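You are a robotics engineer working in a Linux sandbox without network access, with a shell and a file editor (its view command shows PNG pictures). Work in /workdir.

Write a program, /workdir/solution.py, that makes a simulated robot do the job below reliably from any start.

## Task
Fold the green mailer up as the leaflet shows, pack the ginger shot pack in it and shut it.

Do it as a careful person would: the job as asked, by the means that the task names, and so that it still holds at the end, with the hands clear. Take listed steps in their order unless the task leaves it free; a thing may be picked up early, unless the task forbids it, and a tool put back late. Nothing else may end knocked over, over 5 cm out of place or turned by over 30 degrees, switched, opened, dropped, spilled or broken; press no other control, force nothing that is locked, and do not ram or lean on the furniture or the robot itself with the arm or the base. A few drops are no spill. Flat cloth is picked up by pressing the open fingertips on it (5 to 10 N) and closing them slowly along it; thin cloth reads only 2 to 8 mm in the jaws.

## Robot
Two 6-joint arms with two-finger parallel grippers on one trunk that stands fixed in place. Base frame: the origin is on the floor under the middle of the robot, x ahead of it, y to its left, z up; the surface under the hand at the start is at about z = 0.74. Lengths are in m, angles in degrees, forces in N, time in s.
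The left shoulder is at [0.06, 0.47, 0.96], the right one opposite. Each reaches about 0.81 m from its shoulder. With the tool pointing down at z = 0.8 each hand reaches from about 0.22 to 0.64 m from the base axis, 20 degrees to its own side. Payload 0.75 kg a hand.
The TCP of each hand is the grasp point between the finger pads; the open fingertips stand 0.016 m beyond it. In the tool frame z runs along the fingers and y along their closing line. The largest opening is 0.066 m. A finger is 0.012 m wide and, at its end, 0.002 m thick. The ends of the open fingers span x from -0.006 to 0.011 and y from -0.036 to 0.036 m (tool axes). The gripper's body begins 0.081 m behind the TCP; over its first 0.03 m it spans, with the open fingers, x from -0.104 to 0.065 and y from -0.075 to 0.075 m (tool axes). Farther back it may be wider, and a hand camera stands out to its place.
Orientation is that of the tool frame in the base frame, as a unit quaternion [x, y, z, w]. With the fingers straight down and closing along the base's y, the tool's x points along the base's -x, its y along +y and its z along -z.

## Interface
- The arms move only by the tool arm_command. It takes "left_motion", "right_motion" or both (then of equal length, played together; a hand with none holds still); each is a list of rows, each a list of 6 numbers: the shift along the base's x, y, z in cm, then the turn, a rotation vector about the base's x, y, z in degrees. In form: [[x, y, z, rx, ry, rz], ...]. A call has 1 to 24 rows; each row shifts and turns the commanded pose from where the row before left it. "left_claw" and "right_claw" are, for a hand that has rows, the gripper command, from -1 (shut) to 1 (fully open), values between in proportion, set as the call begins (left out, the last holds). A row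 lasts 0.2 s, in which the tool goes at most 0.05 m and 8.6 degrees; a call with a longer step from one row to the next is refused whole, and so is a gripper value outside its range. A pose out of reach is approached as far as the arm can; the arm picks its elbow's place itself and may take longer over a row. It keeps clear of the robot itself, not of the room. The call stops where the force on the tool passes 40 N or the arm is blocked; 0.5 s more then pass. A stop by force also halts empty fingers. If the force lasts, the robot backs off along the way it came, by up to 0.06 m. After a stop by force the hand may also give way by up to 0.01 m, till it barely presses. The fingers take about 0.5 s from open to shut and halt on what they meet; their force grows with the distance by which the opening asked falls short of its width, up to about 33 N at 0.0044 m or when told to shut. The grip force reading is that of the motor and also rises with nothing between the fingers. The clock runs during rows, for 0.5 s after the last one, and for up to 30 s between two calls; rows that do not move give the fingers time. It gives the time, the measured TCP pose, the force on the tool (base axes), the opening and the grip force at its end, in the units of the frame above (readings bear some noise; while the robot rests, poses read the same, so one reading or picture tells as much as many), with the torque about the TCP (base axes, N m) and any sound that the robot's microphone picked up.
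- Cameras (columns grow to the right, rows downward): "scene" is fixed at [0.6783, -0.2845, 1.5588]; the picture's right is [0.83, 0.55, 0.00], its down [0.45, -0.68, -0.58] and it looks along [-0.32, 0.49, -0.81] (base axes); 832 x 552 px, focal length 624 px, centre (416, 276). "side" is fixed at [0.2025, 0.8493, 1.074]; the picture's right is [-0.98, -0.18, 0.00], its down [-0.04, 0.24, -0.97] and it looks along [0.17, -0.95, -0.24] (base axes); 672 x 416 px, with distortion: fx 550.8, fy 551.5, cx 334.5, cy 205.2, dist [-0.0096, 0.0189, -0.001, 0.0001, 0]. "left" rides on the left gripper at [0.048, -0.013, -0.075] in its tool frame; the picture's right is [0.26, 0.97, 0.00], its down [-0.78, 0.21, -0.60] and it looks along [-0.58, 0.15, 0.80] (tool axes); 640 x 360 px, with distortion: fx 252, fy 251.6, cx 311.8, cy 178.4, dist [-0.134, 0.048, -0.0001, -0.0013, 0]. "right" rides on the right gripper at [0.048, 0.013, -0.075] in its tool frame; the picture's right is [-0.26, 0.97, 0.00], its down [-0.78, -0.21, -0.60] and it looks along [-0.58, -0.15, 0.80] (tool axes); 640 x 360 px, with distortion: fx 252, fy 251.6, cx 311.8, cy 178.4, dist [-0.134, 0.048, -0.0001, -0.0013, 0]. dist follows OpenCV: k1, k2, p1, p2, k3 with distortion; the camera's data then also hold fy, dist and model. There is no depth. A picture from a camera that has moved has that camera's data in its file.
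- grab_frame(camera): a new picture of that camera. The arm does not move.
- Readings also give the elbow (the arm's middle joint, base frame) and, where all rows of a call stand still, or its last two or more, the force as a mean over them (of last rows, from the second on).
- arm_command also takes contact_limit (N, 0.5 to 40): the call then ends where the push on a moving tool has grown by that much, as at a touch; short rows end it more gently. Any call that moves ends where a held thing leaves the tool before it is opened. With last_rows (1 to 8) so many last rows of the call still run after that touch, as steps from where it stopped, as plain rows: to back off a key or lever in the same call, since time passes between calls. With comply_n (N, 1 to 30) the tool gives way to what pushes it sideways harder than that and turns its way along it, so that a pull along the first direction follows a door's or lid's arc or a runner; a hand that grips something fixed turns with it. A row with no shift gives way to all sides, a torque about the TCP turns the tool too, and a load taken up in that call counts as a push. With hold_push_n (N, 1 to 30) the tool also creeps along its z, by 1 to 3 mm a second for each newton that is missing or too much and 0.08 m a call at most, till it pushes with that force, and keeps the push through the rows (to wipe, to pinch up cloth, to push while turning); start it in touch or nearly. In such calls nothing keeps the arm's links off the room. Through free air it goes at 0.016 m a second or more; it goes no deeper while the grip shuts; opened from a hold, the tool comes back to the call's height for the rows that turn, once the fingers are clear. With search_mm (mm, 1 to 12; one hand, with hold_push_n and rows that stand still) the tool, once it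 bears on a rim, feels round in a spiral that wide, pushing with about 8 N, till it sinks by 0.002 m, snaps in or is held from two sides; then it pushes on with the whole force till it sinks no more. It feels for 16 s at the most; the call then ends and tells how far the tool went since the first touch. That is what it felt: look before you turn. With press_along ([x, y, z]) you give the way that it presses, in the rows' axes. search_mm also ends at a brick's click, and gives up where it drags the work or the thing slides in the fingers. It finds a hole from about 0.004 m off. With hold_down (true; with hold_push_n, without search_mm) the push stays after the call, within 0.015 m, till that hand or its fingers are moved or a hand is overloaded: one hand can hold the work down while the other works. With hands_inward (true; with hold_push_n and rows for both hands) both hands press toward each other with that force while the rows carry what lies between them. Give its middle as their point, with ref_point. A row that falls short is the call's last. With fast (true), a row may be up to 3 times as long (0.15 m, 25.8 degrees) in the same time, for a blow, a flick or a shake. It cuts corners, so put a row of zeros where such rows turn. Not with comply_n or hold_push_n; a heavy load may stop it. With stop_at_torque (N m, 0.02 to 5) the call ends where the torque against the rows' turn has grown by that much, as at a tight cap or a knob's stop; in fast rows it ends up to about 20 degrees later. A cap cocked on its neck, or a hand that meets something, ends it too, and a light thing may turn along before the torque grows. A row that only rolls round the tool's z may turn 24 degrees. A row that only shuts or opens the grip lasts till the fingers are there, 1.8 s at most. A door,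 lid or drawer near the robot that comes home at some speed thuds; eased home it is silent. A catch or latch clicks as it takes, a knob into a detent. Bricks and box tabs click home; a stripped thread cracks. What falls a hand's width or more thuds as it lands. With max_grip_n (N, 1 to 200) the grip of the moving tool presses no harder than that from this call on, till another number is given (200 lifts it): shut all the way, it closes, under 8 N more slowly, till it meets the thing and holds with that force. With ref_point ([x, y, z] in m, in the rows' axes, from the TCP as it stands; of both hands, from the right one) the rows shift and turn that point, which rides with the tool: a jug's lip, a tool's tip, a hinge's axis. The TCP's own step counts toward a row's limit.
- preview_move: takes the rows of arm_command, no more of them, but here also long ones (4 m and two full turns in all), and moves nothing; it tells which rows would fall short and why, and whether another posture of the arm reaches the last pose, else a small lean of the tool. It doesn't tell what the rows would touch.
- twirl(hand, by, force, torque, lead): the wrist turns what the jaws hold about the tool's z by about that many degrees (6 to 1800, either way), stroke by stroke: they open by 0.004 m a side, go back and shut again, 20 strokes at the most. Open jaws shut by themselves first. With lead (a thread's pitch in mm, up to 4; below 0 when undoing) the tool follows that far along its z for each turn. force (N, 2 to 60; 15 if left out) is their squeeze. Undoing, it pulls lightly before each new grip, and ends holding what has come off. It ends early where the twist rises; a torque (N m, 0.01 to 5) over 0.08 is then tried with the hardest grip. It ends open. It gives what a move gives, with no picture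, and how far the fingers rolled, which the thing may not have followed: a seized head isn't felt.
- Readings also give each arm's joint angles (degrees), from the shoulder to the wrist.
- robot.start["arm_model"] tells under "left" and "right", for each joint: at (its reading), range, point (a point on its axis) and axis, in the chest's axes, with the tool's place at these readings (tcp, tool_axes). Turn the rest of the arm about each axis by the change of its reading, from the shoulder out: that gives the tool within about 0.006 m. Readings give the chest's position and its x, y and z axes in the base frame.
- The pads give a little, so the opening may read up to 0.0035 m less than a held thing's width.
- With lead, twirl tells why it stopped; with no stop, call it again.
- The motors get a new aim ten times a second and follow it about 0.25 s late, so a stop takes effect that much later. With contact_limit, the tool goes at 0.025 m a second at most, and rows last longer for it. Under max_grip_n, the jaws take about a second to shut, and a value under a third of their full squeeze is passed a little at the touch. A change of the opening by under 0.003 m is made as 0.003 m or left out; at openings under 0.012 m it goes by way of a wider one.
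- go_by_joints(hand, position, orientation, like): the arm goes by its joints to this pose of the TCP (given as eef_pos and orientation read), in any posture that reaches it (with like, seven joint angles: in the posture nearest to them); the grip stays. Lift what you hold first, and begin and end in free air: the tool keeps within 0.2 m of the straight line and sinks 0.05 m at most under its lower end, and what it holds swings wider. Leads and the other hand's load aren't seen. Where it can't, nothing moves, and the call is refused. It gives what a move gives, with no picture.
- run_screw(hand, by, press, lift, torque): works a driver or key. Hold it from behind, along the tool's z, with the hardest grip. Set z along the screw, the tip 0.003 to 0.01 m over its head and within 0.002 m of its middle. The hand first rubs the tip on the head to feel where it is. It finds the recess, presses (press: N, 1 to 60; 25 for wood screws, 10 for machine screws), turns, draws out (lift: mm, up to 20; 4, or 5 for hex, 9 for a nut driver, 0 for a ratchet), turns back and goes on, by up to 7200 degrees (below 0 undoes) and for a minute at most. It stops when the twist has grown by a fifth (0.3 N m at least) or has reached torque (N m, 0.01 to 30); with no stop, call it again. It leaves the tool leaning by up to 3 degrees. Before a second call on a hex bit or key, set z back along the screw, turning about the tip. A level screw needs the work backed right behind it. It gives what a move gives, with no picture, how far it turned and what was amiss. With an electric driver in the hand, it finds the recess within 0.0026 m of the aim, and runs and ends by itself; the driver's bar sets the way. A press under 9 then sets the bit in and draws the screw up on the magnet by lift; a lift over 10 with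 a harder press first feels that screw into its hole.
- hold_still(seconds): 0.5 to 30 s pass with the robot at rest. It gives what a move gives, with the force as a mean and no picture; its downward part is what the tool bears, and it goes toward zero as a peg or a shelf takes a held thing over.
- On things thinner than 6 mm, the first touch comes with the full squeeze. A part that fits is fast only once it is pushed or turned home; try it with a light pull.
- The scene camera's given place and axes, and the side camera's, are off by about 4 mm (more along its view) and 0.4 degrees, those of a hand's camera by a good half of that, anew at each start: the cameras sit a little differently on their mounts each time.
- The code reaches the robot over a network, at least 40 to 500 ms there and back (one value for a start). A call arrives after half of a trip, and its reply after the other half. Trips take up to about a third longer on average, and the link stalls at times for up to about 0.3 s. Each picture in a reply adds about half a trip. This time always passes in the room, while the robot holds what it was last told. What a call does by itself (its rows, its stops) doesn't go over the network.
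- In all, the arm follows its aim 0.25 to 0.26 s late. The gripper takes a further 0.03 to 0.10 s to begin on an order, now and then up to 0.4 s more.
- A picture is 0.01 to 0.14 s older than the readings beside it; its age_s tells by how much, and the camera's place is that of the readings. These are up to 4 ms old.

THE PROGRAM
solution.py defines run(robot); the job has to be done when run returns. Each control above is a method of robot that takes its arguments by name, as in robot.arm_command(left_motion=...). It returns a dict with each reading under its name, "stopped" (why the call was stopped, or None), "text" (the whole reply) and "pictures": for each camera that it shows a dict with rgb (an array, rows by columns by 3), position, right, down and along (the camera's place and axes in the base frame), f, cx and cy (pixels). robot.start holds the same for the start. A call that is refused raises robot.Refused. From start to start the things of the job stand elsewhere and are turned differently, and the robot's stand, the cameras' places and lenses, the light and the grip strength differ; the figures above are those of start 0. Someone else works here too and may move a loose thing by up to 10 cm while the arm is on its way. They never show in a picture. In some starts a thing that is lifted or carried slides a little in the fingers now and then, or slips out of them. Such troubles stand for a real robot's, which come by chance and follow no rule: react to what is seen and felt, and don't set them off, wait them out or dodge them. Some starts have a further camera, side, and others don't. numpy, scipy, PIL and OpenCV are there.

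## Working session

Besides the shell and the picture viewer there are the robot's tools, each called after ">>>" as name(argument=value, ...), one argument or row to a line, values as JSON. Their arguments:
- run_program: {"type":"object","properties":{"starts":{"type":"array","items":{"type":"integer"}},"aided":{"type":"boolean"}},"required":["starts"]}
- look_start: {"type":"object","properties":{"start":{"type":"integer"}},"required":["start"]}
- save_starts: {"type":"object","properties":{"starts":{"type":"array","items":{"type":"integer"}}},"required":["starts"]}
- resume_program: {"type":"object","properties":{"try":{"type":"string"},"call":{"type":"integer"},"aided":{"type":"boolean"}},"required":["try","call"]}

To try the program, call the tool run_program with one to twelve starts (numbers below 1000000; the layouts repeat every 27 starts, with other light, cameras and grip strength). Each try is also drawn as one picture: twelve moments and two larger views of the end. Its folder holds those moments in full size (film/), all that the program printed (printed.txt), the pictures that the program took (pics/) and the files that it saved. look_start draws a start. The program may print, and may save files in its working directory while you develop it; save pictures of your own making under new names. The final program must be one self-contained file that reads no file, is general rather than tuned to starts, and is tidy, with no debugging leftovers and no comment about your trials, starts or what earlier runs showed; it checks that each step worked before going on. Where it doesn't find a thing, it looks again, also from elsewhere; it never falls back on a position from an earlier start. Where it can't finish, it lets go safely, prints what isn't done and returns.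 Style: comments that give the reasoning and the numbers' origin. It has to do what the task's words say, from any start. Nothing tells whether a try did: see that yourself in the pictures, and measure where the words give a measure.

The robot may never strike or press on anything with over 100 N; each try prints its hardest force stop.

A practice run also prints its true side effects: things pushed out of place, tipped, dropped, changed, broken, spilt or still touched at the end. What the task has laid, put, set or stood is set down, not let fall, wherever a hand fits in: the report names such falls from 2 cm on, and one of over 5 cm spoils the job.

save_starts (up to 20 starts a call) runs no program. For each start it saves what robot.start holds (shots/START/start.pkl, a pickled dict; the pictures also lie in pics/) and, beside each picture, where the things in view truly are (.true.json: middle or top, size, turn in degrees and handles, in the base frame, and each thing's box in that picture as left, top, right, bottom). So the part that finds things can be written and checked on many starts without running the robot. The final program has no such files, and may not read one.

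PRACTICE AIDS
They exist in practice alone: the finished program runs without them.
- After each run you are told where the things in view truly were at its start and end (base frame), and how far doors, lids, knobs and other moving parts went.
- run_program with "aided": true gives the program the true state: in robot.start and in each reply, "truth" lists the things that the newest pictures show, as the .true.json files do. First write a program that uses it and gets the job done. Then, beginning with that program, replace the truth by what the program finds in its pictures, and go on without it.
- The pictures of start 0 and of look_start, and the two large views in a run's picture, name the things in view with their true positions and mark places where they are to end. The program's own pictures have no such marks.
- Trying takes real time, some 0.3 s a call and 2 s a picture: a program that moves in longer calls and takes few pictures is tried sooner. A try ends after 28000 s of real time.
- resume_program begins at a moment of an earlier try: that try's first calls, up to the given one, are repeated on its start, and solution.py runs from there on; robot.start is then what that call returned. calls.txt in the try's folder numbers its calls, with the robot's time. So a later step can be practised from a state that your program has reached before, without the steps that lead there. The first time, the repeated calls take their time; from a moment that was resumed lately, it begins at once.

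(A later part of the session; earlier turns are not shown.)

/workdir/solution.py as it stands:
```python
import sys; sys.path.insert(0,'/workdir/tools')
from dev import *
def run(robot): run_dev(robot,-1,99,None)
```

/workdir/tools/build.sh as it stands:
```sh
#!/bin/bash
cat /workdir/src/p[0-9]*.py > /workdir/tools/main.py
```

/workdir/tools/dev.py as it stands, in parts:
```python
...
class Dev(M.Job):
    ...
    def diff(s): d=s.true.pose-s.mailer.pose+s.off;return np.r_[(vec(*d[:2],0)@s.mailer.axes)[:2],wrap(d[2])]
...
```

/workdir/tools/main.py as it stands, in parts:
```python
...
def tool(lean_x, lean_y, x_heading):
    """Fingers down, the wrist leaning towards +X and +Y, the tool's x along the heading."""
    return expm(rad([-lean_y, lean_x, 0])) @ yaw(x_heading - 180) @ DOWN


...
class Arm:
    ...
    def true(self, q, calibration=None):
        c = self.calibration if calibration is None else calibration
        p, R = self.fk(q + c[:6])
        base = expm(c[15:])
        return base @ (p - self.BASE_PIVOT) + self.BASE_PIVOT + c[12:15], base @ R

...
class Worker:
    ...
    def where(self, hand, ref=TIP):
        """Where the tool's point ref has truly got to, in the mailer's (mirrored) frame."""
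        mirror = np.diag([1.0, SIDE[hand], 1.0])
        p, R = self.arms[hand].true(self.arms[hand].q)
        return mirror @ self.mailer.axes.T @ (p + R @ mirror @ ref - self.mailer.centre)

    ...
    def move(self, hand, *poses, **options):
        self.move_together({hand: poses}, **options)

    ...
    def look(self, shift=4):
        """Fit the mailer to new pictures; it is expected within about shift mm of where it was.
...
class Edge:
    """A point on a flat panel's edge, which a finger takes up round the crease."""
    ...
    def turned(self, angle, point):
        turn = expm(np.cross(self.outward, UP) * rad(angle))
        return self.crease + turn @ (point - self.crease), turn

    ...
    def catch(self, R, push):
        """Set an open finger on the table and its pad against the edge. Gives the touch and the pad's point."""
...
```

```bash
cd /workdir; cat tools/dev.py; cat tools/exps.sh; cat tools/sol.sh; cat tools/sl.sh; cat tools/lk.py
```

```text
"""development harness round main.py: logs, truth, dry runs, saved states"""
import sys,pickle,time,inspect,copy,traceback,os
sys.path.insert(0,'/workdir/tools')
import main as M
from main import *
np.set_printoptions(precision=1,suppress=True,linewidth=200)
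TN={'front':'front wall','back':'back wall','lid':'lid','tuck':'tuck flap'}
for w in SIDE: TN.update({w+' back ear':w+' back ear',w+' front ear':w+' front ear',w+' outer':w+' outer wall',w+' top':w+' wall top',w+' inner':w+' inner wall',w+' wing':w+' lid wing'})
SH=lambda k:k.replace('left ','L').replace('right ','R').replace('back ear','be').replace('front ear','fe')
g=lambda v:','.join(f'{x:.0f}' for x in v);f1=lambda v:','.join(f'{x:.1f}' for x in v)
def true_state(things,old):
    """best fit of the model to the truth's pivots and centres"""
    T={t['name']:t for t in things or []};m=Mailer(old.state)
    for k,v in TN.items():
        if 'green mailer '+v in T: m[k]=T['green mailer '+v]['now']
    t=T.get('green mailer')
    if t is None: return m,T
    m.state[:3]=t['centre'][0]*1000,t['centre'][1]*1000,wrap(t['yaw']+90)
    a=[(0,0)];b=[m.state[:2].copy()];R,tt=m.at((0,0,0)).frames()
    for k,v in TN.items():
        x=T.get('green mailer '+v)
        if x and 'pivot' in x:
            P=PANELS[k];pv=vec(*P.pivot,1.45)
            if 'ear' in k or 'wing' in k: continue
            i=INDEX[k];a.append((R[i]@pv+tt[i])[:2]);b.append(np.array(x['pivot'][:2])*1000)
    a=np.array(a,float);b=np.array(b)
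    if len(a)>3 and t.get('tilt',0)<2:
        a0=a-a.mean(0);b0=b-b.mean(0);th=deg(np.arctan2((a0[:,0]*b0[:,1]-a0[:,1]*b0[:,0]).sum(),(a0*b0).sum()));m.state[:3]=*(b.mean(0)-yaw(th)[:2,:2]@a.mean(0)),th
    return m,T
class Dev(M.Job):
    truth=None;snap=();n=0;verbose=1;stage='';off=np.zeros(3)
    def __init__(s,robot):
        super().__init__(robot);s.open(robot);s.true=Mailer()
    def open(s,robot):
        s.__dict__.setdefault('locked',set());s.__dict__.setdefault('packed',False);s.__dict__.setdefault('last_moved',RIGHT)
        for a in s.arms.values(): a.__dict__.setdefault('trail',[]);a.__dict__.setdefault('claw',FULL if a.opening>60 else a.opening if a.opening>8 else 0)
        s.robot=robot;s.log=open('log.txt','w');s.rec=[];s.seen={};s.t0=time.time();s.T={};s.clock=0
    def __getstate__(s): return {k:v for k,v in s.__dict__.items() if k not in('robot','log','rec','views')}
    def p(s,*a): print(*a,file=s.log,flush=True)
    def tag(s):
        st=[(x.function,x.lineno) for x in inspect.stack(0) if x.filename.endswith('main.py') and x.function not in('move','move_together','play','swing','grip','lean','<lambda>','to','look','call','sweep','hover')]
        return f'{st[0][0]}:{st[0][1]}' if st else ''
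    def call(s,name,**k):
        r=super().call(name,**k);s.n+=1;s.clock=r.get('clock',s.clock)
        if name!='grab_frame': s.last=r
        if r.get('truth'):
            s.true,T=true_state(r['truth'],s.true);s.T.update(T)
        if name=='grab_frame': s.pic=r['pictures'][k['camera']]
        if r.get('heard'): s.p('  HEARD',s.n,r['heard'])
        if r.get('stopped'): s.p('  STOP',s.n,s.tag(),r['stopped'])
        for key,v in r.items():
            if any(w in key for w in('reach','clear','short')): s.p('  NOTE',s.n,key,v)
        return r
    def play(s,paths,*a,**k):
        try: super().play(paths,*a,**k)
        finally: s.report(paths)
    def report(s,paths):
        for c in s.snap: cv2.imwrite(f'snap_{s.n:03d}_{c}.png',s.robot.grab_frame(camera=c)['pictures'][c]['rgb'][...,::-1])
        if s.verbose<1: return
        an={k:s.true[k] for k in TN};ch={k:v for k,v in an.items() if abs(v-s.seen.get(k,0))>2};s.seen.update(ch);out=[];big=False
        for h in paths:
            a=s.arms[h];e=(a.true(a.q)[0]-a.true(a.goal)[0])@s.mailer.axes*[1,SIDE[h],1];big|=norm(e)>5
            out.append(f'{h[0]}({g(s.where(h))}) e({g(e)}) w{a.opening:.0f}/{s.last[h+"_grasp_force"]:.0f}')
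        d=s.diff();big|=norm(d-s.seen.get('d',0))>2;s.seen['d']=d
        t=s.T.get('ginger shot pack');pk=[]
        if t:
            c=np.array(t['centre'])*1000;now=np.r_[c,t['yaw'],t['tilt']]
            if np.abs(now-s.seen.get('pack',now)).max()>1.5:
                big=True;p,R=s.arms[RIGHT].true(s.arms[RIGHT].q);c=c+vec(*s.off[:2],0);hand=(c-p-R@TIP)@R
                pk=[f"pack({g((c-s.true.centre-vec(*s.off[:2],0))@s.true.axes)},{wrap(t['yaw']-s.true['base']-90,180):.0f},t{t['tilt']:.0f})"+(f' inhand({g(hand)})' if norm(hand)<60 else '')]
            if pk or 'pack' not in s.seen: s.seen['pack']=now
        s.p(' ' if ch or big else '.',s.n,s.tag(),*out,'|',g(d),*[f'{SH(k)}={v:.0f}' for k,v in ch.items()],*pk)
    def diff(s): d=s.true.pose-s.mailer.pose+s.off;return np.r_[(vec(*d[:2],0)@s.mailer.axes)[:2],wrap(d[2])]
    def picture(s,name):
        v=super().picture(name);v.pic=s.pic;v.placed=(v.position,v.axes);v.fingers=s.arms[name].fingers() if name in SIDE else ();return v
    def look(s,*a,**k):
        before=(Mailer(s.mailer.state),s.spread.copy());t0=time.time()
        try: super().look(*a,**k)
        finally:
            s.rec.append(dict(n=s.n,tag=s.tag(),stage=s.stage,before=before[0].state,spread=before[1],k=k,after=s.mailer.state.copy(),true=s.true.state.copy(),off=s.off,pack=s.T.get('ginger shot pack'),
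                views=[dict(name=v.name,pic=v.pic,q=v.q,placed=v.placed,slack=v.slack,fingers=v.fingers) for v in s.views]))
            for v in s.views: del v.pic
            bad=[f'{SH(k)}={s.mailer[k]:.0f}/{s.true[k]:.0f}' for k in TN if (abs(s.mailer[k]-s.true[k])>2.5 and s.T) or before[1][INDEX[k]-1]>5]
            s.p('L',s.n,s.tag(),g(s.mailer.pose),'err',f1(s.diff()) if s.T else '',f'doubt {doubt(s.views,s.mailer):.3f}',*bad)
            pickle.dump(s,open(f'state_c{s.n}.pkl','wb'))
    def calibrate(s,leans):
        super().calibrate(leans);c=s.calibration
        s.off=c.blanks[-1]-s.true.pose if s.T else s.off
        s.p('CAL',len(c.samples),f'misfit {np.sqrt((c.misfits(c.values())**2).mean()):.2f} off',f1(s.off),*[f'\n   {h} {f1(deg(a.calibration[:6]))} m {f1(a.calibration[6:9])} b {f1(a.calibration[12:15])}' for h,a in s.arms.items()])
        for x in c.samples:
            for k in('card','wood','yellow','pack','edges','normals','pic'): x.view.__dict__.pop(k,None) if x.view not in s.views else 0
    def packerr(s):
        t=s.T.get('ginger shot pack');return f1(np.r_[s.pack[:2]-np.array(t['centre'][:2])*1000-s.off[:2],wrap(s.pack[2]-t['yaw'],180)]) if t else ''
    def find_pack(s): super().find_pack();s.p('PACK',g(s.pack),'err',s.packerr())
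    def take_pack(s): R,b=super().take_pack();s.p('TOOK',g(s.pack),'err',s.packerr(),f'w {s.arms[RIGHT].opening:.1f} lean {deg(np.arccos(-R[2,2])):.0f} beyond {b:.1f}');return R,b
    def parking_place(s,*a):
        r=super().parking_place(*a)
        if r is not None: s.p('PARK',r)
        return r
    def back_off(s): s.p('TROUBLE',s.n,repr(sys.exc_info()[1]));super().back_off()
    def mark(s,name):
        s.p(f'== {name} call {s.n} clock {s.clock:.0f} real {time.time()-s.t0:.0f}');pickle.dump(s,open(f'state_{name}.pkl','wb'))
    def finish(s): pickle.dump(s.rec,open('rec.pkl','wb'));s.p(f'== end call {s.n} clock {s.clock:.0f} real {time.time()-s.t0:.0f}')
def run_dev(robot,first=-1,last=99,state=None,extra=None):
    if state:
        j=pickle.load(open(state,'rb'));j.open(robot);j.views=[]
    else: j=Dev(robot)
    try:
        if state: j.look(shift=8)
        if first<0: j.get_ready()
        for i,st in enumerate(j.stages()):
            if first<=i<=last: j.stage=st[0];j.mark(i);j.attempt(st)
        j.mark('end')
        if extra: extra(j)
    except Exception: j.p(traceback.format_exc()[-700:])
    finally: j.finish()

def run_exp(robot,state,fn,fix=None):
    """resume from a pickled state, then run fn(job)"""
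    j=pickle.load(open(state,'rb'));j.open(robot);j.views=[]
    for k,v in vars(Dev).items(): pass
    if fix:
        r=[r for r in pickle.load(open(os.path.dirname(state)+'/rec.pkl','rb')) if r['n']==fix][0];j.mailer=Mailer(r['after']);j.n=fix
        for a in j.arms.values(): a.read(robot.start);a.restart()
    try: fn(j)
    except Exception: j.p(traceback.format_exc()[-700:])
    finally: j.finish()

def run_any(robot,states,fn):
    """pick the state that matches this resumed moment"""
    def dist(p):
        j=pickle.load(open(p,'rb'));d=0
        for a in j.arms.values(): q=a.q.copy();a.read(robot.start);d+=norm(q-a.q)
        return d
    run_exp(robot,min(states,key=dist),fn)
#!/bin/bash
# exps.sh run:state run:state ... <<< "body using j"
/workdir/tools/build.sh
L=""; for x in "$@"; do d=$(ls -d /workdir/runs/${x%%:*} | tail -1); L="$L'$d/state_${x##*:}.pkl',"; done
{ echo "import sys; sys.path.insert(0,'/workdir/tools')"; echo "from dev import *"; echo "def body(j):"; sed 's/^/    /'; echo "def run(robot): run_any(robot,[$L],body)"; } > /workdir/solution.py
#!/bin/bash
# sol.sh first last [run]  : dev solution; with run, resumes from that run's state_<first>.pkl
/workdir/tools/build.sh
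st="None"; [ -n "$3" ] && d=$(ls -d /workdir/runs/$3* | tail -1) && st="'$d/state_$1.pkl'" && echo $d $(grep "^== $1 " $d/log.txt)
cat > /workdir/solution.py <<F
import sys; sys.path.insert(0,'/workdir/tools')
from dev import *
def run(robot): run_dev(robot,$1,$2,$st)
F
#!/bin/bash
# sl.sh run fromstage [maxlines] : short log
d=$(ls -d /workdir/runs/$1* | tail -1)
sed -n "/^== ${2:-0} /,\$p" $d/log.txt | grep -v '^\.' | sed -E 's/ (Lbe|Lfe|Rbe|Rfe|Rtop|Rinner|Ltop|Linner)=[0-9]+\/[0-9]+//g' | cut -c1-150 | head -${3:-100}
"""lk.py run call [call..] : the look's pictures with the fitted (cyan) model; wrong pixels red"""
import sys,glob,pickle;sys.path.insert(0,'/workdir/tools')
from dev import *
import vis
def load(run): return pickle.load(open(sorted(glob.glob('/workdir/runs/'+run+'*'))[-1]+'/rec.pkl','rb'))
def views(r):
    V=[]
    for x in r['views']:
        v=View(x['name'],x['pic'],x['q'],x.get('fingers',()));v.position,v.axes=x['placed'];v.slack=x['slack'];v.pic=x['pic'];V.append(v)
    return V
def tile(v,m,edges=False):
    im=vis.overlay(vis.undist(v,v.pic),v,m,edges=edges);im[(v.cover(m.faces(v.position))>0)&(v.card<0)]=(0,0,255)
    return vis.crop(im,v,m.centre+UP*50,460,400,1.0) if v.name=='scene' else cv2.resize(im[30:-30,30:-30],(648,400),interpolation=cv2.INTER_AREA)
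if __name__=='__main__':
    rec=load(sys.argv[1]);rows=[]
    for n in map(int,sys.argv[2:]):
        r=[r for r in rec if r['n']==n][0];V=views(r);m=Mailer(r['after']);fit(V,m,np.full(19,1e-3),reaches=(2,1,.5))
        print(n,[(v.name,g(v.votes(m))) for v in V]);rows.append(vis.label(np.hstack([tile(v,m) for v in V]),n))
    vis.sheet(rows,1)
```

```bash
cd /workdir; ls runs/067_start22 | head -40; grep -n "" runs/067_start22/log.txt | sed -n 1,10p | cut -c1-200; awk '/STAGE 1/{f=1} f' runs/067_start22/log.txt | head -70 | cut -c1-260
```

```text
calls.txt
film
film.png
log.txt
pics
printed.txt
rec.pkl
solution.py
state_0.pkl
state_1.pkl
state_c103.pkl
state_c108.pkl
state_c116.pkl
state_c123.pkl
state_c134.pkl
state_c145.pkl
state_c156.pkl
state_c167.pkl
state_c215.pkl
state_c223.pkl
state_c230.pkl
state_c241.pkl
state_c252.pkl
state_c263.pkl
state_c274.pkl
state_c322.pkl
state_c330.pkl
state_c337.pkl
state_c34.pkl
state_c348.pkl
state_c359.pkl
state_c370.pkl
state_c381.pkl
state_c429.pkl
state_c437.pkl
state_c444.pkl
state_c455.pkl
state_c466.pkl
state_c477.pkl
state_c488.pkl
1:  1 find_blank:935 l(-11,280,211) e(-1,-0,-4) w66/0 r(-11,300,211) e(-1,-0,-4) w66/0 | 60,117,27
2:  5 calibrate:959 l(84,187,138) e(2,-1,3) w66/0 r(-100,180,134) e(-0,0,-1) w66/0 | -1,2,0
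3:. 7 calibrate:963 l(76,90,99) e(-1,1,-1) w66/0 | -1,2,0
4:. 9 calibrate:963 l(84,79,99) e(-1,-1,-1) w66/0 | -1,2,0
5:. 11 calibrate:963 l(40,33,102) e(1,-1,2) w66/0 | -1,2,0
6:. 13 calibrate:963 l(21,142,99) e(1,1,-1) w66/0 | -1,2,0
7:. 15 calibrate:963 l(59,55,98) e(-1,2,-2) w66/0 | -1,2,0
8:. 17 calibrate:965 l(83,187,135) e(1,-1,0) w66/0 | -1,2,0
9:. 19 calibrate:963 r(-70,153,101) e(1,0,1) w66/0 | -1,2,0
10:. 21 calibrate:963 r(-81,173,99) e(1,0,-1) w66/0 | -1,2,0
```

```bash
cd /workdir; sed -n '/^== 1 /,$p' runs/067_start22/log.txt | head -60 | cut -c1-170; echo; sed -n '/^== 1 /,/^== 2 /p' runs/064_start22/log.txt | head -50 | cut -c1-170
```

```text
== 1 call 108 clock 184 real 168
PACK 301,-196,-104 err 1.3,-2.2,0.8
. 109 enter:860 r(-123,163,135) e(1,-0,-0) w66/0 | 1,0,0
. 110 enter:861 r(-108,75,81) e(2,0,1) w66/0 | 1,0,0
. 112 enter:860 l(108,173,134) e(1,-2,-1) w0/26 | 1,0,0
. 113 enter:861 l(27,-12,79) e(2,-1,-3) w0/25 | 1,0,0
L 116 hold_down:1292 383,83,34 err 0.2,1.2,0.1 doubt 0.004
. 117 hold_down:1293 l(25,-12,26) e(1,-1,3) w0/26 | 0,1,0
. 118 hold_down:1294 l(23,-8,8) e(-1,3,-2) w0/26 | 0,1,0
. 119 hold_down:1295 l(23,-8,5) e(-1,2,-1) w0/26 | 0,1,0
. 120 fold_front:1319 l(23,-8,5) e(-1,2,-1) w0/25 | 0,1,0
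L 123 fold_front:1320 383,83,34 err 0.2,1.1,0.0 doubt 0.002
. 124 catch:1224 r(-90,30,51) e(-1,-1,-0) w66/0 | 0,1,-0
. 125 catch:1225 r(-88,29,23) e(-0,-2,2) w66/0 | 0,1,-0
. 126 catch:1226 r(-83,29,11) e(-1,-2,-0) w66/0 | 0,1,0
. 127 catch:1227 r(-81,31,6) e(-4,0,0) w66/1 | -0,1,-0
. 128 catch:1228 r(-67,32,6) e(0,1,1) w66/2 | -0,1,-0
  129 lift:1240 r(-46,39,46) e(11,8,11) w66/0 | -0,1,0
. 130 lift:1241 r(-77,33,17) e(-0,3,-1) w66/0 | -1,1,0
. 131 raise_edge:1310 r(-92,29,62) e(-0,-1,-0) w66/0 | -1,1,0
L 134 raise_edge:1311 382,83,34 err 0.1,0.8,0.2 doubt 0.001 front=0/0
. 135 catch:1224 r(-91,30,51) e(-2,-1,0) w66/0 | 0,1,0
. 136 catch:1225 r(-88,29,21) e(-1,-2,0) w66/0 | 0,1,0
. 137 catch:1226 r(-82,30,11) e(0,-0,0) w66/0 | 0,1,0
. 138 catch:1227 r(-80,31,6) e(-3,0,0) w66/2 | -0,1,0
. 139 catch:1228 r(-67,31,7) e(1,1,1) w66/2 | -0,1,0
  140 lift:1240 r(-45,39,43) e(12,9,8) w66/0 | 1,0,1
. 141 lift:1241 r(-75,30,18) e(1,-0,1) w66/0 | 1,0,1
. 142 raise_edge:1310 r(-90,32,62) e(1,2,-1) w66/0 | 1,0,1
L 145 raise_edge:1311 383,83,35 err 0.1,0.6,0.1 doubt 0.001 front=0/0
. 146 catch:1224 r(-89,29,50) e(0,-2,-1) w66/0 | 0,1,0
. 147 catch:1225 r(-86,29,24) e(1,-1,3) w66/0 | 0,1,0
. 148 catch:1226 r(-84,30,9) e(-2,-0,-2) w66/0 | -0,1,-0
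  149 catch:1227 r(-82,31,6) e(-5,0,-0) w66/2 | -0,0,0
. 150 catch:1228 r(-67,32,6) e(0,2,1) w66/2 | -0,0,0
  151 lift:1240 r(-49,38,42) e(8,7,6) w66/0 | -0,0,0
. 152 lift:1241 r(-76,33,17) e(-0,2,-0) w66/0 | -0,0,0
. 153 raise_edge:1310 r(-92,30,61) e(-1,-1,-1) w66/0 | -0,0,0
L 156 raise_edge:1311 383,82,35 err -0.0,0.8,-0.0 doubt 0.002 front=0/0
. 157 catch:1224 r(-92,30,48) e(-2,-1,-3) w66/0 | -0,1,-0
. 158 catch:1225 r(-90,31,19) e(-3,1,-1) w66/0 | -0,1,0
. 159 catch:1226 r(-83,31,10) e(-1,1,-0) w66/0 | -0,1,0
. 160 catch:1227 r(-80,30,6) e(-3,-0,0) w66/2 | -0,1,0
. 161 catch:1228 r(-67,31,6) e(1,1,0) w66/2 | -0,1,0
  162 lift:1240 r(-44,40,47) e(13,9,12) w66/0 | 3,-0,1
. 163 lift:1241 r(-77,31,18) e(-1,0,1) w66/0 | 3,-0,1
. 164 raise_edge:1310 r(-90,30,64) e(1,0,2) w66/0 | 3,-0,1
L 167 raise_edge:1311 385,83,36 err 0.2,0.4,0.1 doubt 0.002 front=0/0
TROUBLE 167 Trouble('the front wall does not come off the table')
  168 back_off:1802 r(-80,27,17) e(-1,-1,-0) w66/0 | 0,0,0
. 169 back_off:1802 r(-60,28,34) e(0,-0,-1) w66/0 | 0,0,0
. 170 back_off:1802 r(-71,29,7) e(0,0,1) w66/0 | 0,1,0
. 171 back_off:1802 r(-78,28,7) e(1,0,1) w66/0 | 0,1,0
. 172 back_off:1802 r(-85,28,11) e(-0,0,0) w66/0 | -0,1,0
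. 173 back_off:1802 r(-92,28,19) e(-1,0,-2) w66/0 | -0,1,0
. 174 back_off:1802 r(-96,29,49) e(-3,1,-2) w66/0 | -0,1,0
. 175 back_off:1802 r(-96,28,61) e(-1,1,-1) w66/0 | -0,1,0
. 176 back_off:1802 r(-80,27,16) e(-1,-0,-1) w66/0 | -0,1,0
. 177 back_off:1802 r(-60,27,34) e(0,-1,-1) w66/0 | -0,1,-0
. 178 back_off:1802 r(-71,28,7) e(-0,1,1) w66/0 | -0,1,-0

== 1 call 107 clock 181 real 157
PACK 300,-191,-105 err 2.6,0.5,0.0
. 108 enter:860 r(-117,167,137) e(4,0,2) w66/0 | 0,0,0
. 109 enter:861 r(-111,77,79) e(-1,2,-1) w66/0 | 0,0,0
. 111 enter:860 l(104,176,136) e(-0,-1,1) w0/25 | 0,0,0
. 112 enter:861 l(24,-11,83) e(-1,-0,0) w0/26 | 0,0,0
L 115 hold_down:1265 383,82,33 err -0.1,1.1,0.1 doubt 0.004
. 116 hold_down:1266 l(24,-10,21) e(-1,0,-2) w0/26 | -0,1,0
. 117 hold_down:1267 l(25,-12,11) e(1,-1,2) w0/25 | -0,1,0
. 118 hold_down:1268 l(26,-9,5) e(1,2,-1) w0/26 | -0,1,0
. 119 fold_front:1292 l(26,-9,5) e(1,2,-1) w0/26 | -0,1,0
L 122 fold_front:1293 383,82,33 err -0.1,1.2,0.0 doubt 0.002
. 123 catch:1197 r(-90,31,51) e(-0,1,0) w66/0 | -0,1,0
. 124 catch:1198 r(-87,29,22) e(1,-1,1) w66/0 | -0,1,0
. 125 catch:1199 r(-82,29,11) e(-1,-1,-0) w66/0 | -0,1,0
. 126 catch:1200 r(-80,30,6) e(-4,-0,1) w66/1 | -0,1,0
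. 127 catch:1201 r(-67,30,7) e(1,-0,1) w66/1 | -0,1,-0
  128 lift:1213 r(-63,31,26) e(-5,0,-9) w66/0 | 0,1,0 front=24
  129 lift:1214 r(-75,30,17) e(1,-1,0) w66/0 | 0,1,0 front=7
. 130 raise_edge:1283 r(-91,31,62) e(0,0,-0) w66/0 | 0,1,0
L 133 raise_edge:1284 383,82,34 err 0.1,0.6,0.0 doubt 0.001 front=7/7
. 134 fold_front:1296 l(26,-10,5) e(1,1,-1) w0/26 | 0,1,0
. 135 get_under:1238 r(-98,25,36) e(-0,-1,-1) w26/0 | 0,1,0
. 136 get_under:1239 r(-100,25,7) e(-2,-2,-0) w26/0 | -0,1,0
. 137 get_under:1240 r(-86,27,7) e(0,1,0) w27/2 | -0,1,0
  138 fold_front:1300 r(-13,26,33) e(-2,-1,1) w27/3 | -0,0,0 front=139 Lfe=-8 Rfe=-8
  140 fold_front:1303 r(-33,27,45) e(2,1,1) w26/0 | 0,0,0 front=103 Lfe=-1 Rfe=-1
  141 fold_front:1304 r(-46,28,46) e(3,1,1) w26/0 | -0,0,0 front=84
. 142 fold_front:1305 r(-51,46,91) e(3,-0,0) w26/0 | -0,0,0
  143 lift_off:1271 l(57,28,86) e(2,-1,0) w0/26 | -1,2,0
. 144 leave:864 l(103,179,134) e(-2,3,-1) w0/26 r(-124,167,135) e(-2,2,0) w26/0 | -1,2,-0
. 146 leave:865 l(106,176,134) e(1,-0,-1) w66/0 r(-121,165,136) e(1,-0,1) w66/0 | -1,2,-0
L 149 stand_by:1753 380,83,34 err 0.4,0.2,-0.0 doubt 0.004 front=83/83
== 2 call 149 clock 261 real 239
```

```bash
cd /workdir; for r in 067_start13 067_start19 067_start3 067_start5 067_start25; do echo $r; sed -n '/^== 1 /,/^== 2 /p' runs/$r/log.txt | grep -E "catch|lift:|^L|CAL" | cut -c1-130 | head -60; grep -A2 CAL runs/$r/log.txt | tail -3; done
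```

```text
067_start13
L 125 hold_down:1292 339,73,29 err -0.2,0.9,0.1 doubt 0.003
L 132 fold_front:1320 339,74,29 err -0.0,0.5,0.1 doubt 0.003
. 133 catch:1224 r(-89,30,52) e(1,-0,1) w66/0 | -0,0,0
. 134 catch:1225 r(-88,30,21) e(-0,-1,1) w66/0 | -0,0,0
. 135 catch:1226 r(-83,31,10) e(-1,1,-1) w66/0 | -0,0,-0
. 136 catch:1227 r(-81,31,6) e(-4,0,1) w66/1 | -0,1,-0
. 137 catch:1228 r(-67,31,7) e(1,1,1) w66/1 | -1,0,-0
  138 lift:1240 r(-44,38,42) e(13,7,7) w66/0 | 0,1,0
. 139 lift:1241 r(-76,30,18) e(-0,-1,1) w66/0 | -0,1,0
L 143 raise_edge:1311 339,74,29 err -0.2,0.5,0.0 doubt 0.002 front=-0/0
. 144 catch:1224 r(-90,31,50) e(-1,0,-1) w66/0 | -0,0,0
. 145 catch:1225 r(-88,29,22) e(-0,-1,1) w66/0 | -0,0,0
. 146 catch:1226 r(-83,30,11) e(-1,-0,-0) w66/0 | -0,0,0
. 147 catch:1227 r(-80,31,7) e(-3,1,1) w66/0 | -0,0,0
. 148 catch:1228 r(-67,33,6) e(1,2,1) w66/1 | -0,0,0
  149 lift:1240 r(-43,41,40) e(13,11,6) w66/0 | 2,-0,1
. 150 lift:1241 r(-75,32,18) e(1,1,1) w66/0 | 2,-0,1
L 154 raise_edge:1311 341,74,30 err -0.1,0.4,0.2 doubt 0.002 front=-0/0
  155 catch:1224 r(-88,29,53) e(2,-2,2) w66/0 | -0,0,0
. 156 catch:1225 r(-89,30,21) e(-1,-0,-0) w66/0 | -0,0,0
. 157 catch:1226 r(-84,32,9) e(-2,1,-1) w66/0 | -0,0,0
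. 158 catch:1227 r(-81,32,6) e(-4,1,1) w66/1 | -0,0,0
. 159 catch:1228 r(-67,32,7) e(1,2,1) w66/0 | -0,0,0
  160 lift:1240 r(-46,37,42) e(10,7,7) w66/0 | -0,0,0
. 161 lift:1241 r(-76,31,18) e(0,0,1) w66/0 | -0,0,0
L 165 raise_edge:1311 341,74,30 err -0.1,0.3,0.1 doubt 0.002 front=-0/0
. 166 catch:1224 r(-91,30,50) e(-1,-0,-1) w66/0 | -0,0,0
. 167 catch:1225 r(-91,31,19) e(-3,1,-2) w66/0 | -0,0,0
. 168 catch:1226 r(-81,30,11) e(0,-0,1) w66/0 | -0,0,-0
. 169 catch:1227 r(-80,31,7) e(-3,1,1) w66/1 | -0,0,0
. 170 catch:1228 r(-66,32,7) e(1,2,1) w66/0 | -0,0,0
  171 lift:1240 r(-42,41,40) e(14,10,6) w66/0 | 1,0,1
. 172 lift:1241 r(-75,30,18) e(1,-0,1) w66/0 | 1,0,1
L 176 raise_edge:1311 342,74,31 err 0.1,0.4,0.2 doubt 0.002 front=-0/0
L 223 stand_by:1814 341,73,31 err -0.2,0.2,0.1 doubt 0.001 front=-0/0
L 231 hold_down:1292 342,73,31 err -0.3,0.8,0.2 doubt 0.003
L 238 fold_front:1320 342,73,31 err -0.0,0.4,0.1 doubt 0.003
. 239 catch:1224 r(-90,30,51) e(-0,-1,0) w66/0 | -0,0,0
. 240 catch:1225 r(-89,30,20) e(-1,-1,-0) w66/0 | -0,0,0
. 241 catch:1226 r(-81,31,11) e(1,0,1) w66/0 | -0,0,0
. 242 catch:1227 r(-80,31,6) e(-3,1,1) w66/1 | -0,0,0
. 243 catch:1228 r(-67,32,7) e(1,1,1) w66/1 | -0,1,0
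  244 lift:1240 r(-62,33,25) e(-5,2,-9) w66/0 | 0,0,0 front=24
  245 lift:1241 r(-75,31,18) e(1,0,1) w66/0 | 0,0,0 front=6
L 249 raise_edge:1311 342,73,31 err -0.1,0.4,0.1 doubt 0.002 front=6/6
L 265 stand_by:1814 344,75,32 err 0.1,-0.1,0.0 doubt 0.005 front=82/82
CAL 29 misfit 0.77 off -3.1,3.8,-0.1 
   left -0.6,0.1,-0.0,2.2,-0.2,2.0 m 1.6,1.2,-0.4 b -2.8,4.6,1.2 
   right 0.2,-0.0,0.3,-0.6,1.0,-0.3 m -1.6,1.3,-2.7 b 1.8,4.3,1.6
067_start19
L 116 hold_down:1292 382,83,34 err 0.2,1.0,0.0 doubt 0.004
L 123 fold_front:1320 382,83,34 err 0.0,0.8,0.1 doubt 0.004
. 124 catch:1224 r(-91,31,50) e(-1,0,-1) w66/0 | 0,1,0
. 125 catch:1225 r(-87,30,22) e(0,-0,1) w66/0 | 0,1,0
. 126 catch:1226 r(-81,29,11) e(0,-1,0) w66/0 | 0,1,0
. 127 catch:1227 r(-81,31,5) e(-4,1,-1) w66/0 | 0,1,0
. 128 catch:1228 r(-67,33,5) e(1,3,-0) w66/0 | -0,1,0
  129 lift:1240 r(-60,33,29) e(-3,3,-6) w66/0 | 0,0,0 front=30
  130 lift:1241 r(-76,32,16) e(-0,1,-1) w66/0 | 0,0,0 front=10
L 134 raise_edge:1311 382,83,34 err -0.0,0.3,0.1 doubt 0.002 front=10/10
L 150 stand_by:1814 378,84,34 err 0.1,0.1,0.0 doubt 0.006 front=84/83
CAL 29 misfit 0.58 off 5.8,-4.9,0.0 
   left -0.3,-0.5,-0.1,0.9,0.2,-4.9 m 2.0,-0.5,0.6 b 3.5,-5.4,-4.2 
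   right -0.4,-0.0,0.3,1.3,-2.3,-3.1 m -4.1,-0.1,2.6 b -1.3,-5.2,1.7
067_start3
L 118 hold_down:1292 354,79,31 err -0.1,0.6,0.1 doubt 0.004
L 125 fold_front:1320 354,79,31 err -0.2,0.3,0.1 doubt 0.003
. 126 catch:1224 r(-90,30,51) e(-0,-0,0) w66/0 | -0,0,0
. 127 catch:1225 r(-87,29,25) e(1,-1,4) w66/0 | -0,0,0
. 128 catch:1226 r(-83,31,10) e(-2,1,-1) w66/0 | -0,0,0
. 129 catch:1227 r(-82,32,6) e(-5,1,-0) w66/0 | -0,0,-0
. 130 catch:1228 r(-68,32,6) e(-0,2,-0) w66/0 | -0,0,0
  131 lift:1240 r(-64,33,25) e(-5,2,-11) w66/1 | -0,0,0 front=24
  132 lift:1241 r(-78,32,15) e(-1,1,-2) w66/0 | -0,0,0 front=6
L 136 raise_edge:1311 354,79,32 err -0.2,0.6,-0.1 doubt 0.001 front=7/6
L 152 stand_by:1814 352,81,32 err -0.3,0.3,0.0 doubt 0.004 front=82/82
CAL 27 misfit 0.63 off -2.7,0.7,-0.1 
   left -0.1,-0.3,-0.1,0.8,-0.5,-1.6 m 0.9,-1.5,-0.3 b -3.3,1.6,-2.4 
   right -0.8,0.1,0.1,3.4,0.3,1.6 m -2.3,-2.4,1.3 b -0.7,-2.1,3.9
067_start5
L 100 hold_down:1292 370,85,34 err 0.2,0.2,0.1 doubt 0.003
L 107 fold_front:1320 370,85,34 err 0.1,0.2,0.1 doubt 0.003
. 108 catch:1224 r(-90,31,51) e(0,0,0) w66/0 | 0,0,0
. 109 catch:1225 r(-88,30,21) e(-0,-0,0) w66/0 | 0,0,0
. 110 catch:1226 r(-82,31,10) e(-0,0,-0) w66/0 | 0,0,0
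. 111 catch:1227 r(-80,31,5) e(-3,1,-1) w66/1 | 0,0,0
. 112 catch:1228 r(-67,33,5) e(1,3,-0) w66/0 | 0,0,0
  113 lift:1240 r(-62,33,27) e(-4,3,-8) w66/0 | 0,-0,0 front=28
  114 lift:1241 r(-75,30,20) e(1,-0,2) w66/0 | 0,-0,0 front=8
L 118 raise_edge:1311 370,86,34 err 0.3,-0.3,0.2 doubt 0.002 front=9/8
L 134 stand_by:1814 368,87,34 err 0.7,0.2,0.0 doubt 0.002 front=83/83
CAL 30 misfit 0.69 off 1.6,3.9,0.0 
   left -0.7,-0.1,-0.3,1.5,0.7,-0.8 m 2.0,1.0,-1.3 b 0.3,4.1,-1.3 
   right -0.2,0.4,0.3,1.2,-0.7,-2.5 m -3.1,-4.3,4.4 b 1.8,2.6,3.3
067_start25
L 116 hold_down:1292 352,78,35 err 0.4,0.6,0.1 doubt 0.003
L 123 fold_front:1320 352,78,35 err 0.1,0.4,-0.0 doubt 0.003
. 124 catch:1224 r(-89,30,50) e(0,-0,-1) w66/0 | 0,1,0
. 125 catch:1225 r(-86,29,24) e(2,-2,3) w66/0 | 0,1,0
. 126 catch:1226 r(-83,31,9) e(-1,1,-2) w66/0 | 0,1,0
  127 catch:1227 r(-83,31,6) e(-6,1,0) w66/0 | 0,1,0
. 128 catch:1228 r(-68,32,6) e(-0,1,0) w66/0 | -0,0,-0
  129 lift:1240 r(-63,32,27) e(-5,1,-8) w66/0 | -0,0,0 front=26
  130 lift:1241 r(-78,30,19) e(-1,-0,1) w66/0 | -0,0,-0 front=8
L 134 raise_edge:1311 351,78,35 err 0.5,0.1,-0.1 doubt 0.002 front=8/8
L 150 stand_by:1814 350,79,35 err -0.2,-0.0,-0.0 doubt 0.006 front=84/84 Lfe=0/-5 Rfe=0/-5
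CAL 28 misfit 0.58 off 0.8,1.2,-0.1 
   left -0.4,-0.4,0.2,0.3,1.7,-0.8 m -2.3,1.5,3.1 b 4.0,-0.2,-3.0 
   right 0.6,-0.1,-0.1,-0.7,-2.0,0.7 m -2.8,-2.3,-0.8 b -5.1,-0.2,0.1
```

```bash
cd /workdir; tools/exps.sh 067_start22:c123 067_start13:c132 <<'EOF'
j.verbose=0
def test(name,R,push,angles=(4,8,12,16),step=8,y=30,up=4,ramp=15):
    e=Edge(j,RIGHT,(-WALL_X,0),180,(-100.3,y),0,up)
    edge,pad=e.catch(R,push)
    out=[f'{name:18s} pad({f1(j.where(RIGHT,pad))}) F({f1(np.array(j.last["right_contact_force"])@j.mailer.axes)})']
    def at(angle,share=1,gap=0):
        point,turn=e.turned(angle,edge+e.outward*gap)
        force=turn@(e.inward*push+UP*e.force*min(1,angle/ramp))*share
        return j.at(RIGHT,point,R,pad,force)
    prev=0
    for a in angles:
        j.move(RIGHT,*[at(x) for x in np.linspace(prev,a,int(np.ceil((a-prev)/4.75))+1)[1:]],step=step);prev=a
        w=j.where(RIGHT,pad)
        out.append(f'{a}:{j.true["front"]:.1f}({w[0]:.1f},{w[2]:.1f})')
        if w[0]>-95 and j.true['front']<2: break
    j.move(RIGHT,at(prev*.9,0,2),at(prev*.6,0,6),at(prev*.3,0,10))
    j.move(RIGHT,j.now(RIGHT,UP*45-e.inward*15))
    j.look()
    j.p(*out,f'set {j.true["front"]:.1f}')
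R=tool(-8,12,270)
test('base single',R,9,(16,))
test('base steps',R,9,(2,4,6,8,10,12,14))
test('lean-20',tool(-20,12,270),9,(16,))
test('lean0',tool(0,12,270),9,(16,))
test('lean+5',tool(5,12,270),9,(16,))
test('y0',tool(-8,2,270),9,(16,))
test('slow',R,9,(16,),step=1)
test('base single',R,9,(16,))
EOF
```

```text
(no output)
```

>>> resume_program(
  try="067_start22",
  call=123,
  aided=true,
)

```text
start 22: the program ran to its end; ended at 324 s after 94 calls; force stops 0; side effects: gift is still touched; picture: runs/068_start22/film.png
truly, at the start (base frame, m): green mailer middle [0.4, 0.157, 0.741], turned -63.0 degrees; ginger shot pack middle [0.391, -0.134, 0.758], turned -171.0 degrees; green mailer inside top [0.404, 0.158, 0.743], turned -63.0 degrees; green mailer left back ear middle [0.419, 0.286, 0.741], turned to 0.0 degrees (shut 90.0, open 0.0); green mailer left outer wall middle [0.35, 0.257, 0.741], turned to -0.0 degrees (shut 90.0, open 0.0); green mailer left wall top middle [0.337, 0.282, 0.741], turned to 0.0 degrees (shut 90.0, open 0.0); green mailer left inner wall middle [0.325, 0.306, 0.741], turned to 0.0 degrees (shut 90.0, open 0.0); green mailer left lid wing middle [0.494, 0.309, 0.741], turned to 0.0 degrees (shut 90.0, open 0.0); green mailer back wall middle [0.469, 0.191, 0.741], turned to -0.0 degrees (shut 90.0, open 0.0); green mailer left front ear middle [0.285, 0.219, 0.741], turned to -0.0 degrees (shut 90.0, open 0.0); green mailer lid middle [0.535, 0.225, 0.741], turned to -0.0 degrees (shut 90.0, open 0.0); green mailer front wall middle [0.332, 0.122, 0.741], turned to 0.0 degrees (shut 90.0, open 0.0); green mailer right front ear middle [0.381, 0.027, 0.741], turned to -0.0 degrees (shut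 90.0, open 0.0); green mailer tuck flap middle [0.599, 0.256, 0.741], turned to 0.0 degrees (shut 90.0, open 0.0); green mailer right back ear middle [0.515, 0.094, 0.741], turned to 0.0 degrees (shut 90.0, open 0.0); green mailer right lid wing middle [0.579, 0.141, 0.741], turned to 0.0 degrees (shut 90.0, open 0.0)
truly, at the end (base frame, m): green mailer middle [0.382, 0.077, 0.741], turned -55.0 degrees; ginger shot pack middle [0.299, -0.198, 0.758], turned -105.0 degrees; green mailer inside top [0.385, 0.08, 0.743], turned -55.0 degrees; green mailer back wall middle [0.444, 0.121, 0.742], turned to 0.0 degrees (shut 90.0, open 0.0); green mailer front wall middle [0.319, 0.034, 0.742], turned to 0.0 degrees (shut 90.0, open 0.0); green mailer right front ear middle [0.382, -0.054, 0.742], turned to 0.0 degrees (shut 90.0, open 0.0); green mailer right back ear middle [0.505, 0.032, 0.742], turned to 0.0 degrees (shut 90.0, open 0.0); green mailer right outer wall middle [0.446, -0.015, 0.742], turned to 0.0 degrees (shut 90.0, open 0.0); green mailer left back ear middle [0.382, 0.208, 0.742], turned to 0.0 degrees (shut 90.0, open 0.0); green mailer left outer wall middle [0.317, 0.169, 0.742], turned to 0.0 degrees (shut 90.0, open 0.0); green mailer lid middle [0.506, 0.164, 0.742], turned to -0.0 degrees (shut 90.0, open 0.0); green mailer right wall top middle [0.462, -0.037, 0.742], turned to 0.1 degrees (shut 90.0, open 0.0); green mailer left wall top middle [0.301, 0.192, 0.742], turned to 0.3 degrees (shut 90.0, open 0.0); green mailer left front ear middle [0.258, 0.122, 0.742], turned to 0.0 degrees (shut 90.0, open 0.0); green mailer right lid wing middle [0.561, 0.088, 0.742], turned to 0.0 degrees (shut 90.0, open 0.0); green mailer left lid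 wing middle [0.453, 0.242, 0.742], turned to 0.0 degrees (shut 90.0, open 0.0)
truly, parts that move: green mailer left back ear turns from 90 (shut) to 0 (open) degrees: 0 at the start, 0 to 0 on the way, 0 at the end; green mailer left outer wall turns from 90 (shut) to 0 (open) degrees: -0 at the start, -0 to -0 on the way, 0 at the end; green mailer left wall top turns from 90 (shut) to 0 (open) degrees: 0 at the start, 0 to 0.3 on the way, 0.3 at the end; green mailer left inner wall turns from 90 (shut) to 0 (open) degrees: 0 at the start, 0 to 0 on the way, -0 at the end; green mailer left lid wing turns from 90 (shut) to 0 (open) degrees: 0 at the start, 0 to 0 on the way, 0 at the end; green mailer back wall turns from 90 (shut) to 0 (open) degrees: -0 at the start, -0 to -0 on the way, 0 at the end; green mailer left front ear turns from 90 (shut) to 0 (open) degrees: -0 at the start, -0 to -0 on the way, 0 at the end; green mailer lid turns from 90 (shut) to 0 (open) degrees: -0 at the start, -0 to -0 on the way, -0 at the end
```

```bash
cd /workdir; d=$(ls -d runs/* | tail -1); echo $d; grep -v '^L' $d/log.txt | cut -c1-260
```

```text
runs/068_start22
base single        pad(-100.3,30.8,1.9) F(-12.6,-0.7,5.6) 16:0.0(-86.4,27.2) set 0.0
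base steps         pad(-100.0,30.3,2.1) F(-16.8,-1.8,7.0) 2:0.0(-100.0,2.1) 4:1.2(-99.5,3.1) 6:2.1(-99.4,3.8) 8:3.3(-99.1,5.0) 10:5.7(-99.1,7.0) 12:8.4(-99.0,9.1) 14:10.9(-98.6,11.3) set -0.0
lean-20            pad(-100.0,31.0,1.8) F(-11.1,-0.1,4.9) 16:0.0(-85.9,26.7) set 0.0
lean0              pad(-93.7,33.7,5.1) F(-6.5,0.1,3.9) 16:-0.0(-83.6,26.2) set -0.0
lean+5             pad(-95.1,27.9,9.3) F(-9.4,0.5,10.6) 16:0.0(-84.6,22.4) set 0.0
y0                 pad(-99.5,30.1,1.2) F(-15.9,-2.0,6.9) 16:11.1(-98.9,10.3) set 0.0
slow               pad(-100.0,30.6,2.2) F(-15.3,-2.0,5.3) 16:13.2(-98.9,13.6) set 0.1
base single        pad(-100.1,30.0,2.2) F(-14.5,0.4,4.6) 16:0.0(-84.2,29.3) set 0.0
== end call 217 clock 323 real 178
```

```bash
cd /workdir; cat > /tmp/lift_test.txt <<'EOF'
j.verbose=0
def test(name,R,push,angles=(16,),step=8,y=30,up=4,ramp=15,first=None):
    e=Edge(j,RIGHT,(-WALL_X,0),180,(-100.3,y),0,up)
    edge,pad=e.catch(R,push)
    out=[f'{name:12s} {push} pad({f1(j.where(RIGHT,pad))}) F({f1(np.array(j.last["right_contact_force"])@j.mailer.axes)})']
    def at(angle,share=1,gap=0):
        point,turn=e.turned(angle,edge+e.outward*gap)
        force=turn@(e.inward*push+UP*e.force*min(1,angle/ramp))*share
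        return j.at(RIGHT,point,R,pad,force)
    prev=0
    for a in angles:
        pre=[at(0)._replace(force=at(0).force-UP*f) for f in first] if first else []
        j.move(RIGHT,*pre,*[at(x) for x in np.linspace(prev,a,int(np.ceil((a-prev)/4.75))+1)[1:]],step=step);prev=a
        w=j.where(RIGHT,pad)
        out.append(f'{a}:{j.true["front"]:.1f}({w[0]:.1f},{w[2]:.1f}) F({f1(np.array(j.last["right_contact_force"])@j.mailer.axes)})')
    j.move(RIGHT,at(prev*.9,0,2),at(prev*.6,0,6),at(prev*.3,0,10))
    j.move(RIGHT,j.now(RIGHT,UP*20-e.inward*15))
    j.p(*out,f'set {j.true["front"]:.1f}',f1(j.diff()))
EOF
(cat /tmp/lift_test.txt; cat <<'EOF'
for push in (9,7,5.5,4):
    test('slow y12',tool(-8,12,270),push,step=1)
    test('slow y2',tool(-8,2,270),push,step=1)
    test('slow y2 -14',tool(-14,2,270),push,step=1)
    test('mid y2',tool(-8,2,270),push,step=2.1)
    test('fast y2',tool(-8,2,270),push)
EOF
) | tools/exps.sh 067_start22:c123 067_start13:c132
```

```text
(no output)
```

>>> resume_program(
  try="067_start22",
  call=123,
  aided=true,
)

```text
start 22: the program ran to its end; ended at 478 s after 160 calls; force stops 0; side effects: gift is still touched; picture: runs/069_start22/film.png
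truly, at the start (base frame, m): green mailer middle [0.4, 0.157, 0.741], turned -63.0 degrees; ginger shot pack middle [0.391, -0.134, 0.758], turned -171.0 degrees; green mailer inside top [0.404, 0.158, 0.743], turned -63.0 degrees; green mailer left back ear middle [0.419, 0.286, 0.741], turned to 0.0 degrees (shut 90.0, open 0.0); green mailer left outer wall middle [0.35, 0.257, 0.741], turned to -0.0 degrees (shut 90.0, open 0.0); green mailer left wall top middle [0.337, 0.282, 0.741], turned to 0.0 degrees (shut 90.0, open 0.0); green mailer left inner wall middle [0.325, 0.306, 0.741], turned to 0.0 degrees (shut 90.0, open 0.0); green mailer left lid wing middle [0.494, 0.309, 0.741], turned to 0.0 degrees (shut 90.0, open 0.0); green mailer back wall middle [0.469, 0.191, 0.741], turned to -0.0 degrees (shut 90.0, open 0.0); green mailer left front ear middle [0.285, 0.219, 0.741], turned to -0.0 degrees (shut 90.0, open 0.0); green mailer lid middle [0.535, 0.225, 0.741], turned to -0.0 degrees (shut 90.0, open 0.0); green mailer front wall middle [0.332, 0.122, 0.741], turned to 0.0 degrees (shut 90.0, open 0.0); green mailer right front ear middle [0.381, 0.027, 0.741], turned to -0.0 degrees (shut 90.0, open 0.0); green mailer tuck flap middle [0.599, 0.256, 0.741], turned to 0.0 degrees (shut 90.0, open 0.0); green mailer right back ear middle [0.515, 0.094, 0.741], turned to 0.0 degrees (shut 90.0, open 0.0); green mailer right lid wing middle [0.579, 0.141, 0.741], turned to 0.0 degrees (shut 90.0, open 0.0)
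truly, at the end (base frame, m): green mailer middle [0.38, 0.076, 0.741], turned -55.0 degrees; ginger shot pack middle [0.299, -0.198, 0.758], turned -105.0 degrees; green mailer inside top [0.383, 0.078, 0.743], turned -55.0 degrees; green mailer back wall middle [0.443, 0.119, 0.742], turned to 0.1 degrees (shut 90.0, open 0.0); green mailer front wall middle [0.317, 0.032, 0.742], turned to 0.6 degrees (shut 90.0, open 0.0); green mailer right front ear middle [0.38, -0.056, 0.742], turned to 0.0 degrees (shut 90.0, open 0.0); green mailer right back ear middle [0.503, 0.03, 0.742], turned to 0.0 degrees (shut 90.0, open 0.0); green mailer right outer wall middle [0.444, -0.017, 0.741], turned to 0.0 degrees (shut 90.0, open 0.0); green mailer left back ear middle [0.38, 0.207, 0.742], turned to 0.0 degrees (shut 90.0, open 0.0); green mailer left outer wall middle [0.316, 0.168, 0.741], turned to 0.0 degrees (shut 90.0, open 0.0); green mailer lid middle [0.504, 0.162, 0.742], turned to -0.0 degrees (shut 90.0, open 0.0); green mailer right wall top middle [0.46, -0.039, 0.742], turned to 0.1 degrees (shut 90.0, open 0.0); green mailer left wall top middle [0.3, 0.191, 0.742], turned to 0.2 degrees (shut 90.0, open 0.0); green mailer left front ear middle [0.257, 0.121, 0.742], turned to 0.0 degrees (shut 90.0, open 0.0); green mailer right lid wing middle [0.559, 0.085, 0.742], turned to 0.0 degrees (shut 90.0, open 0.0); green mailer left lid wing middle [0.452, 0.24, 0.742], turned to 0.0 degrees (shut 90.0, open 0.0)
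truly, parts that move: green mailer left back ear turns from 90 (shut) to 0 (open) degrees: 0 at the start, 0 to 0 on the way, 0 at the end; green mailer left outer wall turns from 90 (shut) to 0 (open) degrees: -0 at the start, -0 to -0 on the way, 0 at the end; green mailer left wall top turns from 90 (shut) to 0 (open) degrees: 0 at the start, 0 to 0.3 on the way, 0.2 at the end; green mailer left inner wall turns from 90 (shut) to 0 (open) degrees: 0 at the start, 0 to 0 on the way, 0 at the end; green mailer left lid wing turns from 90 (shut) to 0 (open) degrees: 0 at the start, 0 to 0 on the way, 0 at the end; green mailer back wall turns from 90 (shut) to 0 (open) degrees: -0 at the start, -0 to 0.1 on the way, 0.1 at the end; green mailer left front ear turns from 90 (shut) to 0 (open) degrees: -0 at the start, -0 to -0 on the way, 0 at the end; green mailer lid turns from 90 (shut) to 0 (open) degrees: -0 at the start, -0 to -0 on the way, -0 at the end
```

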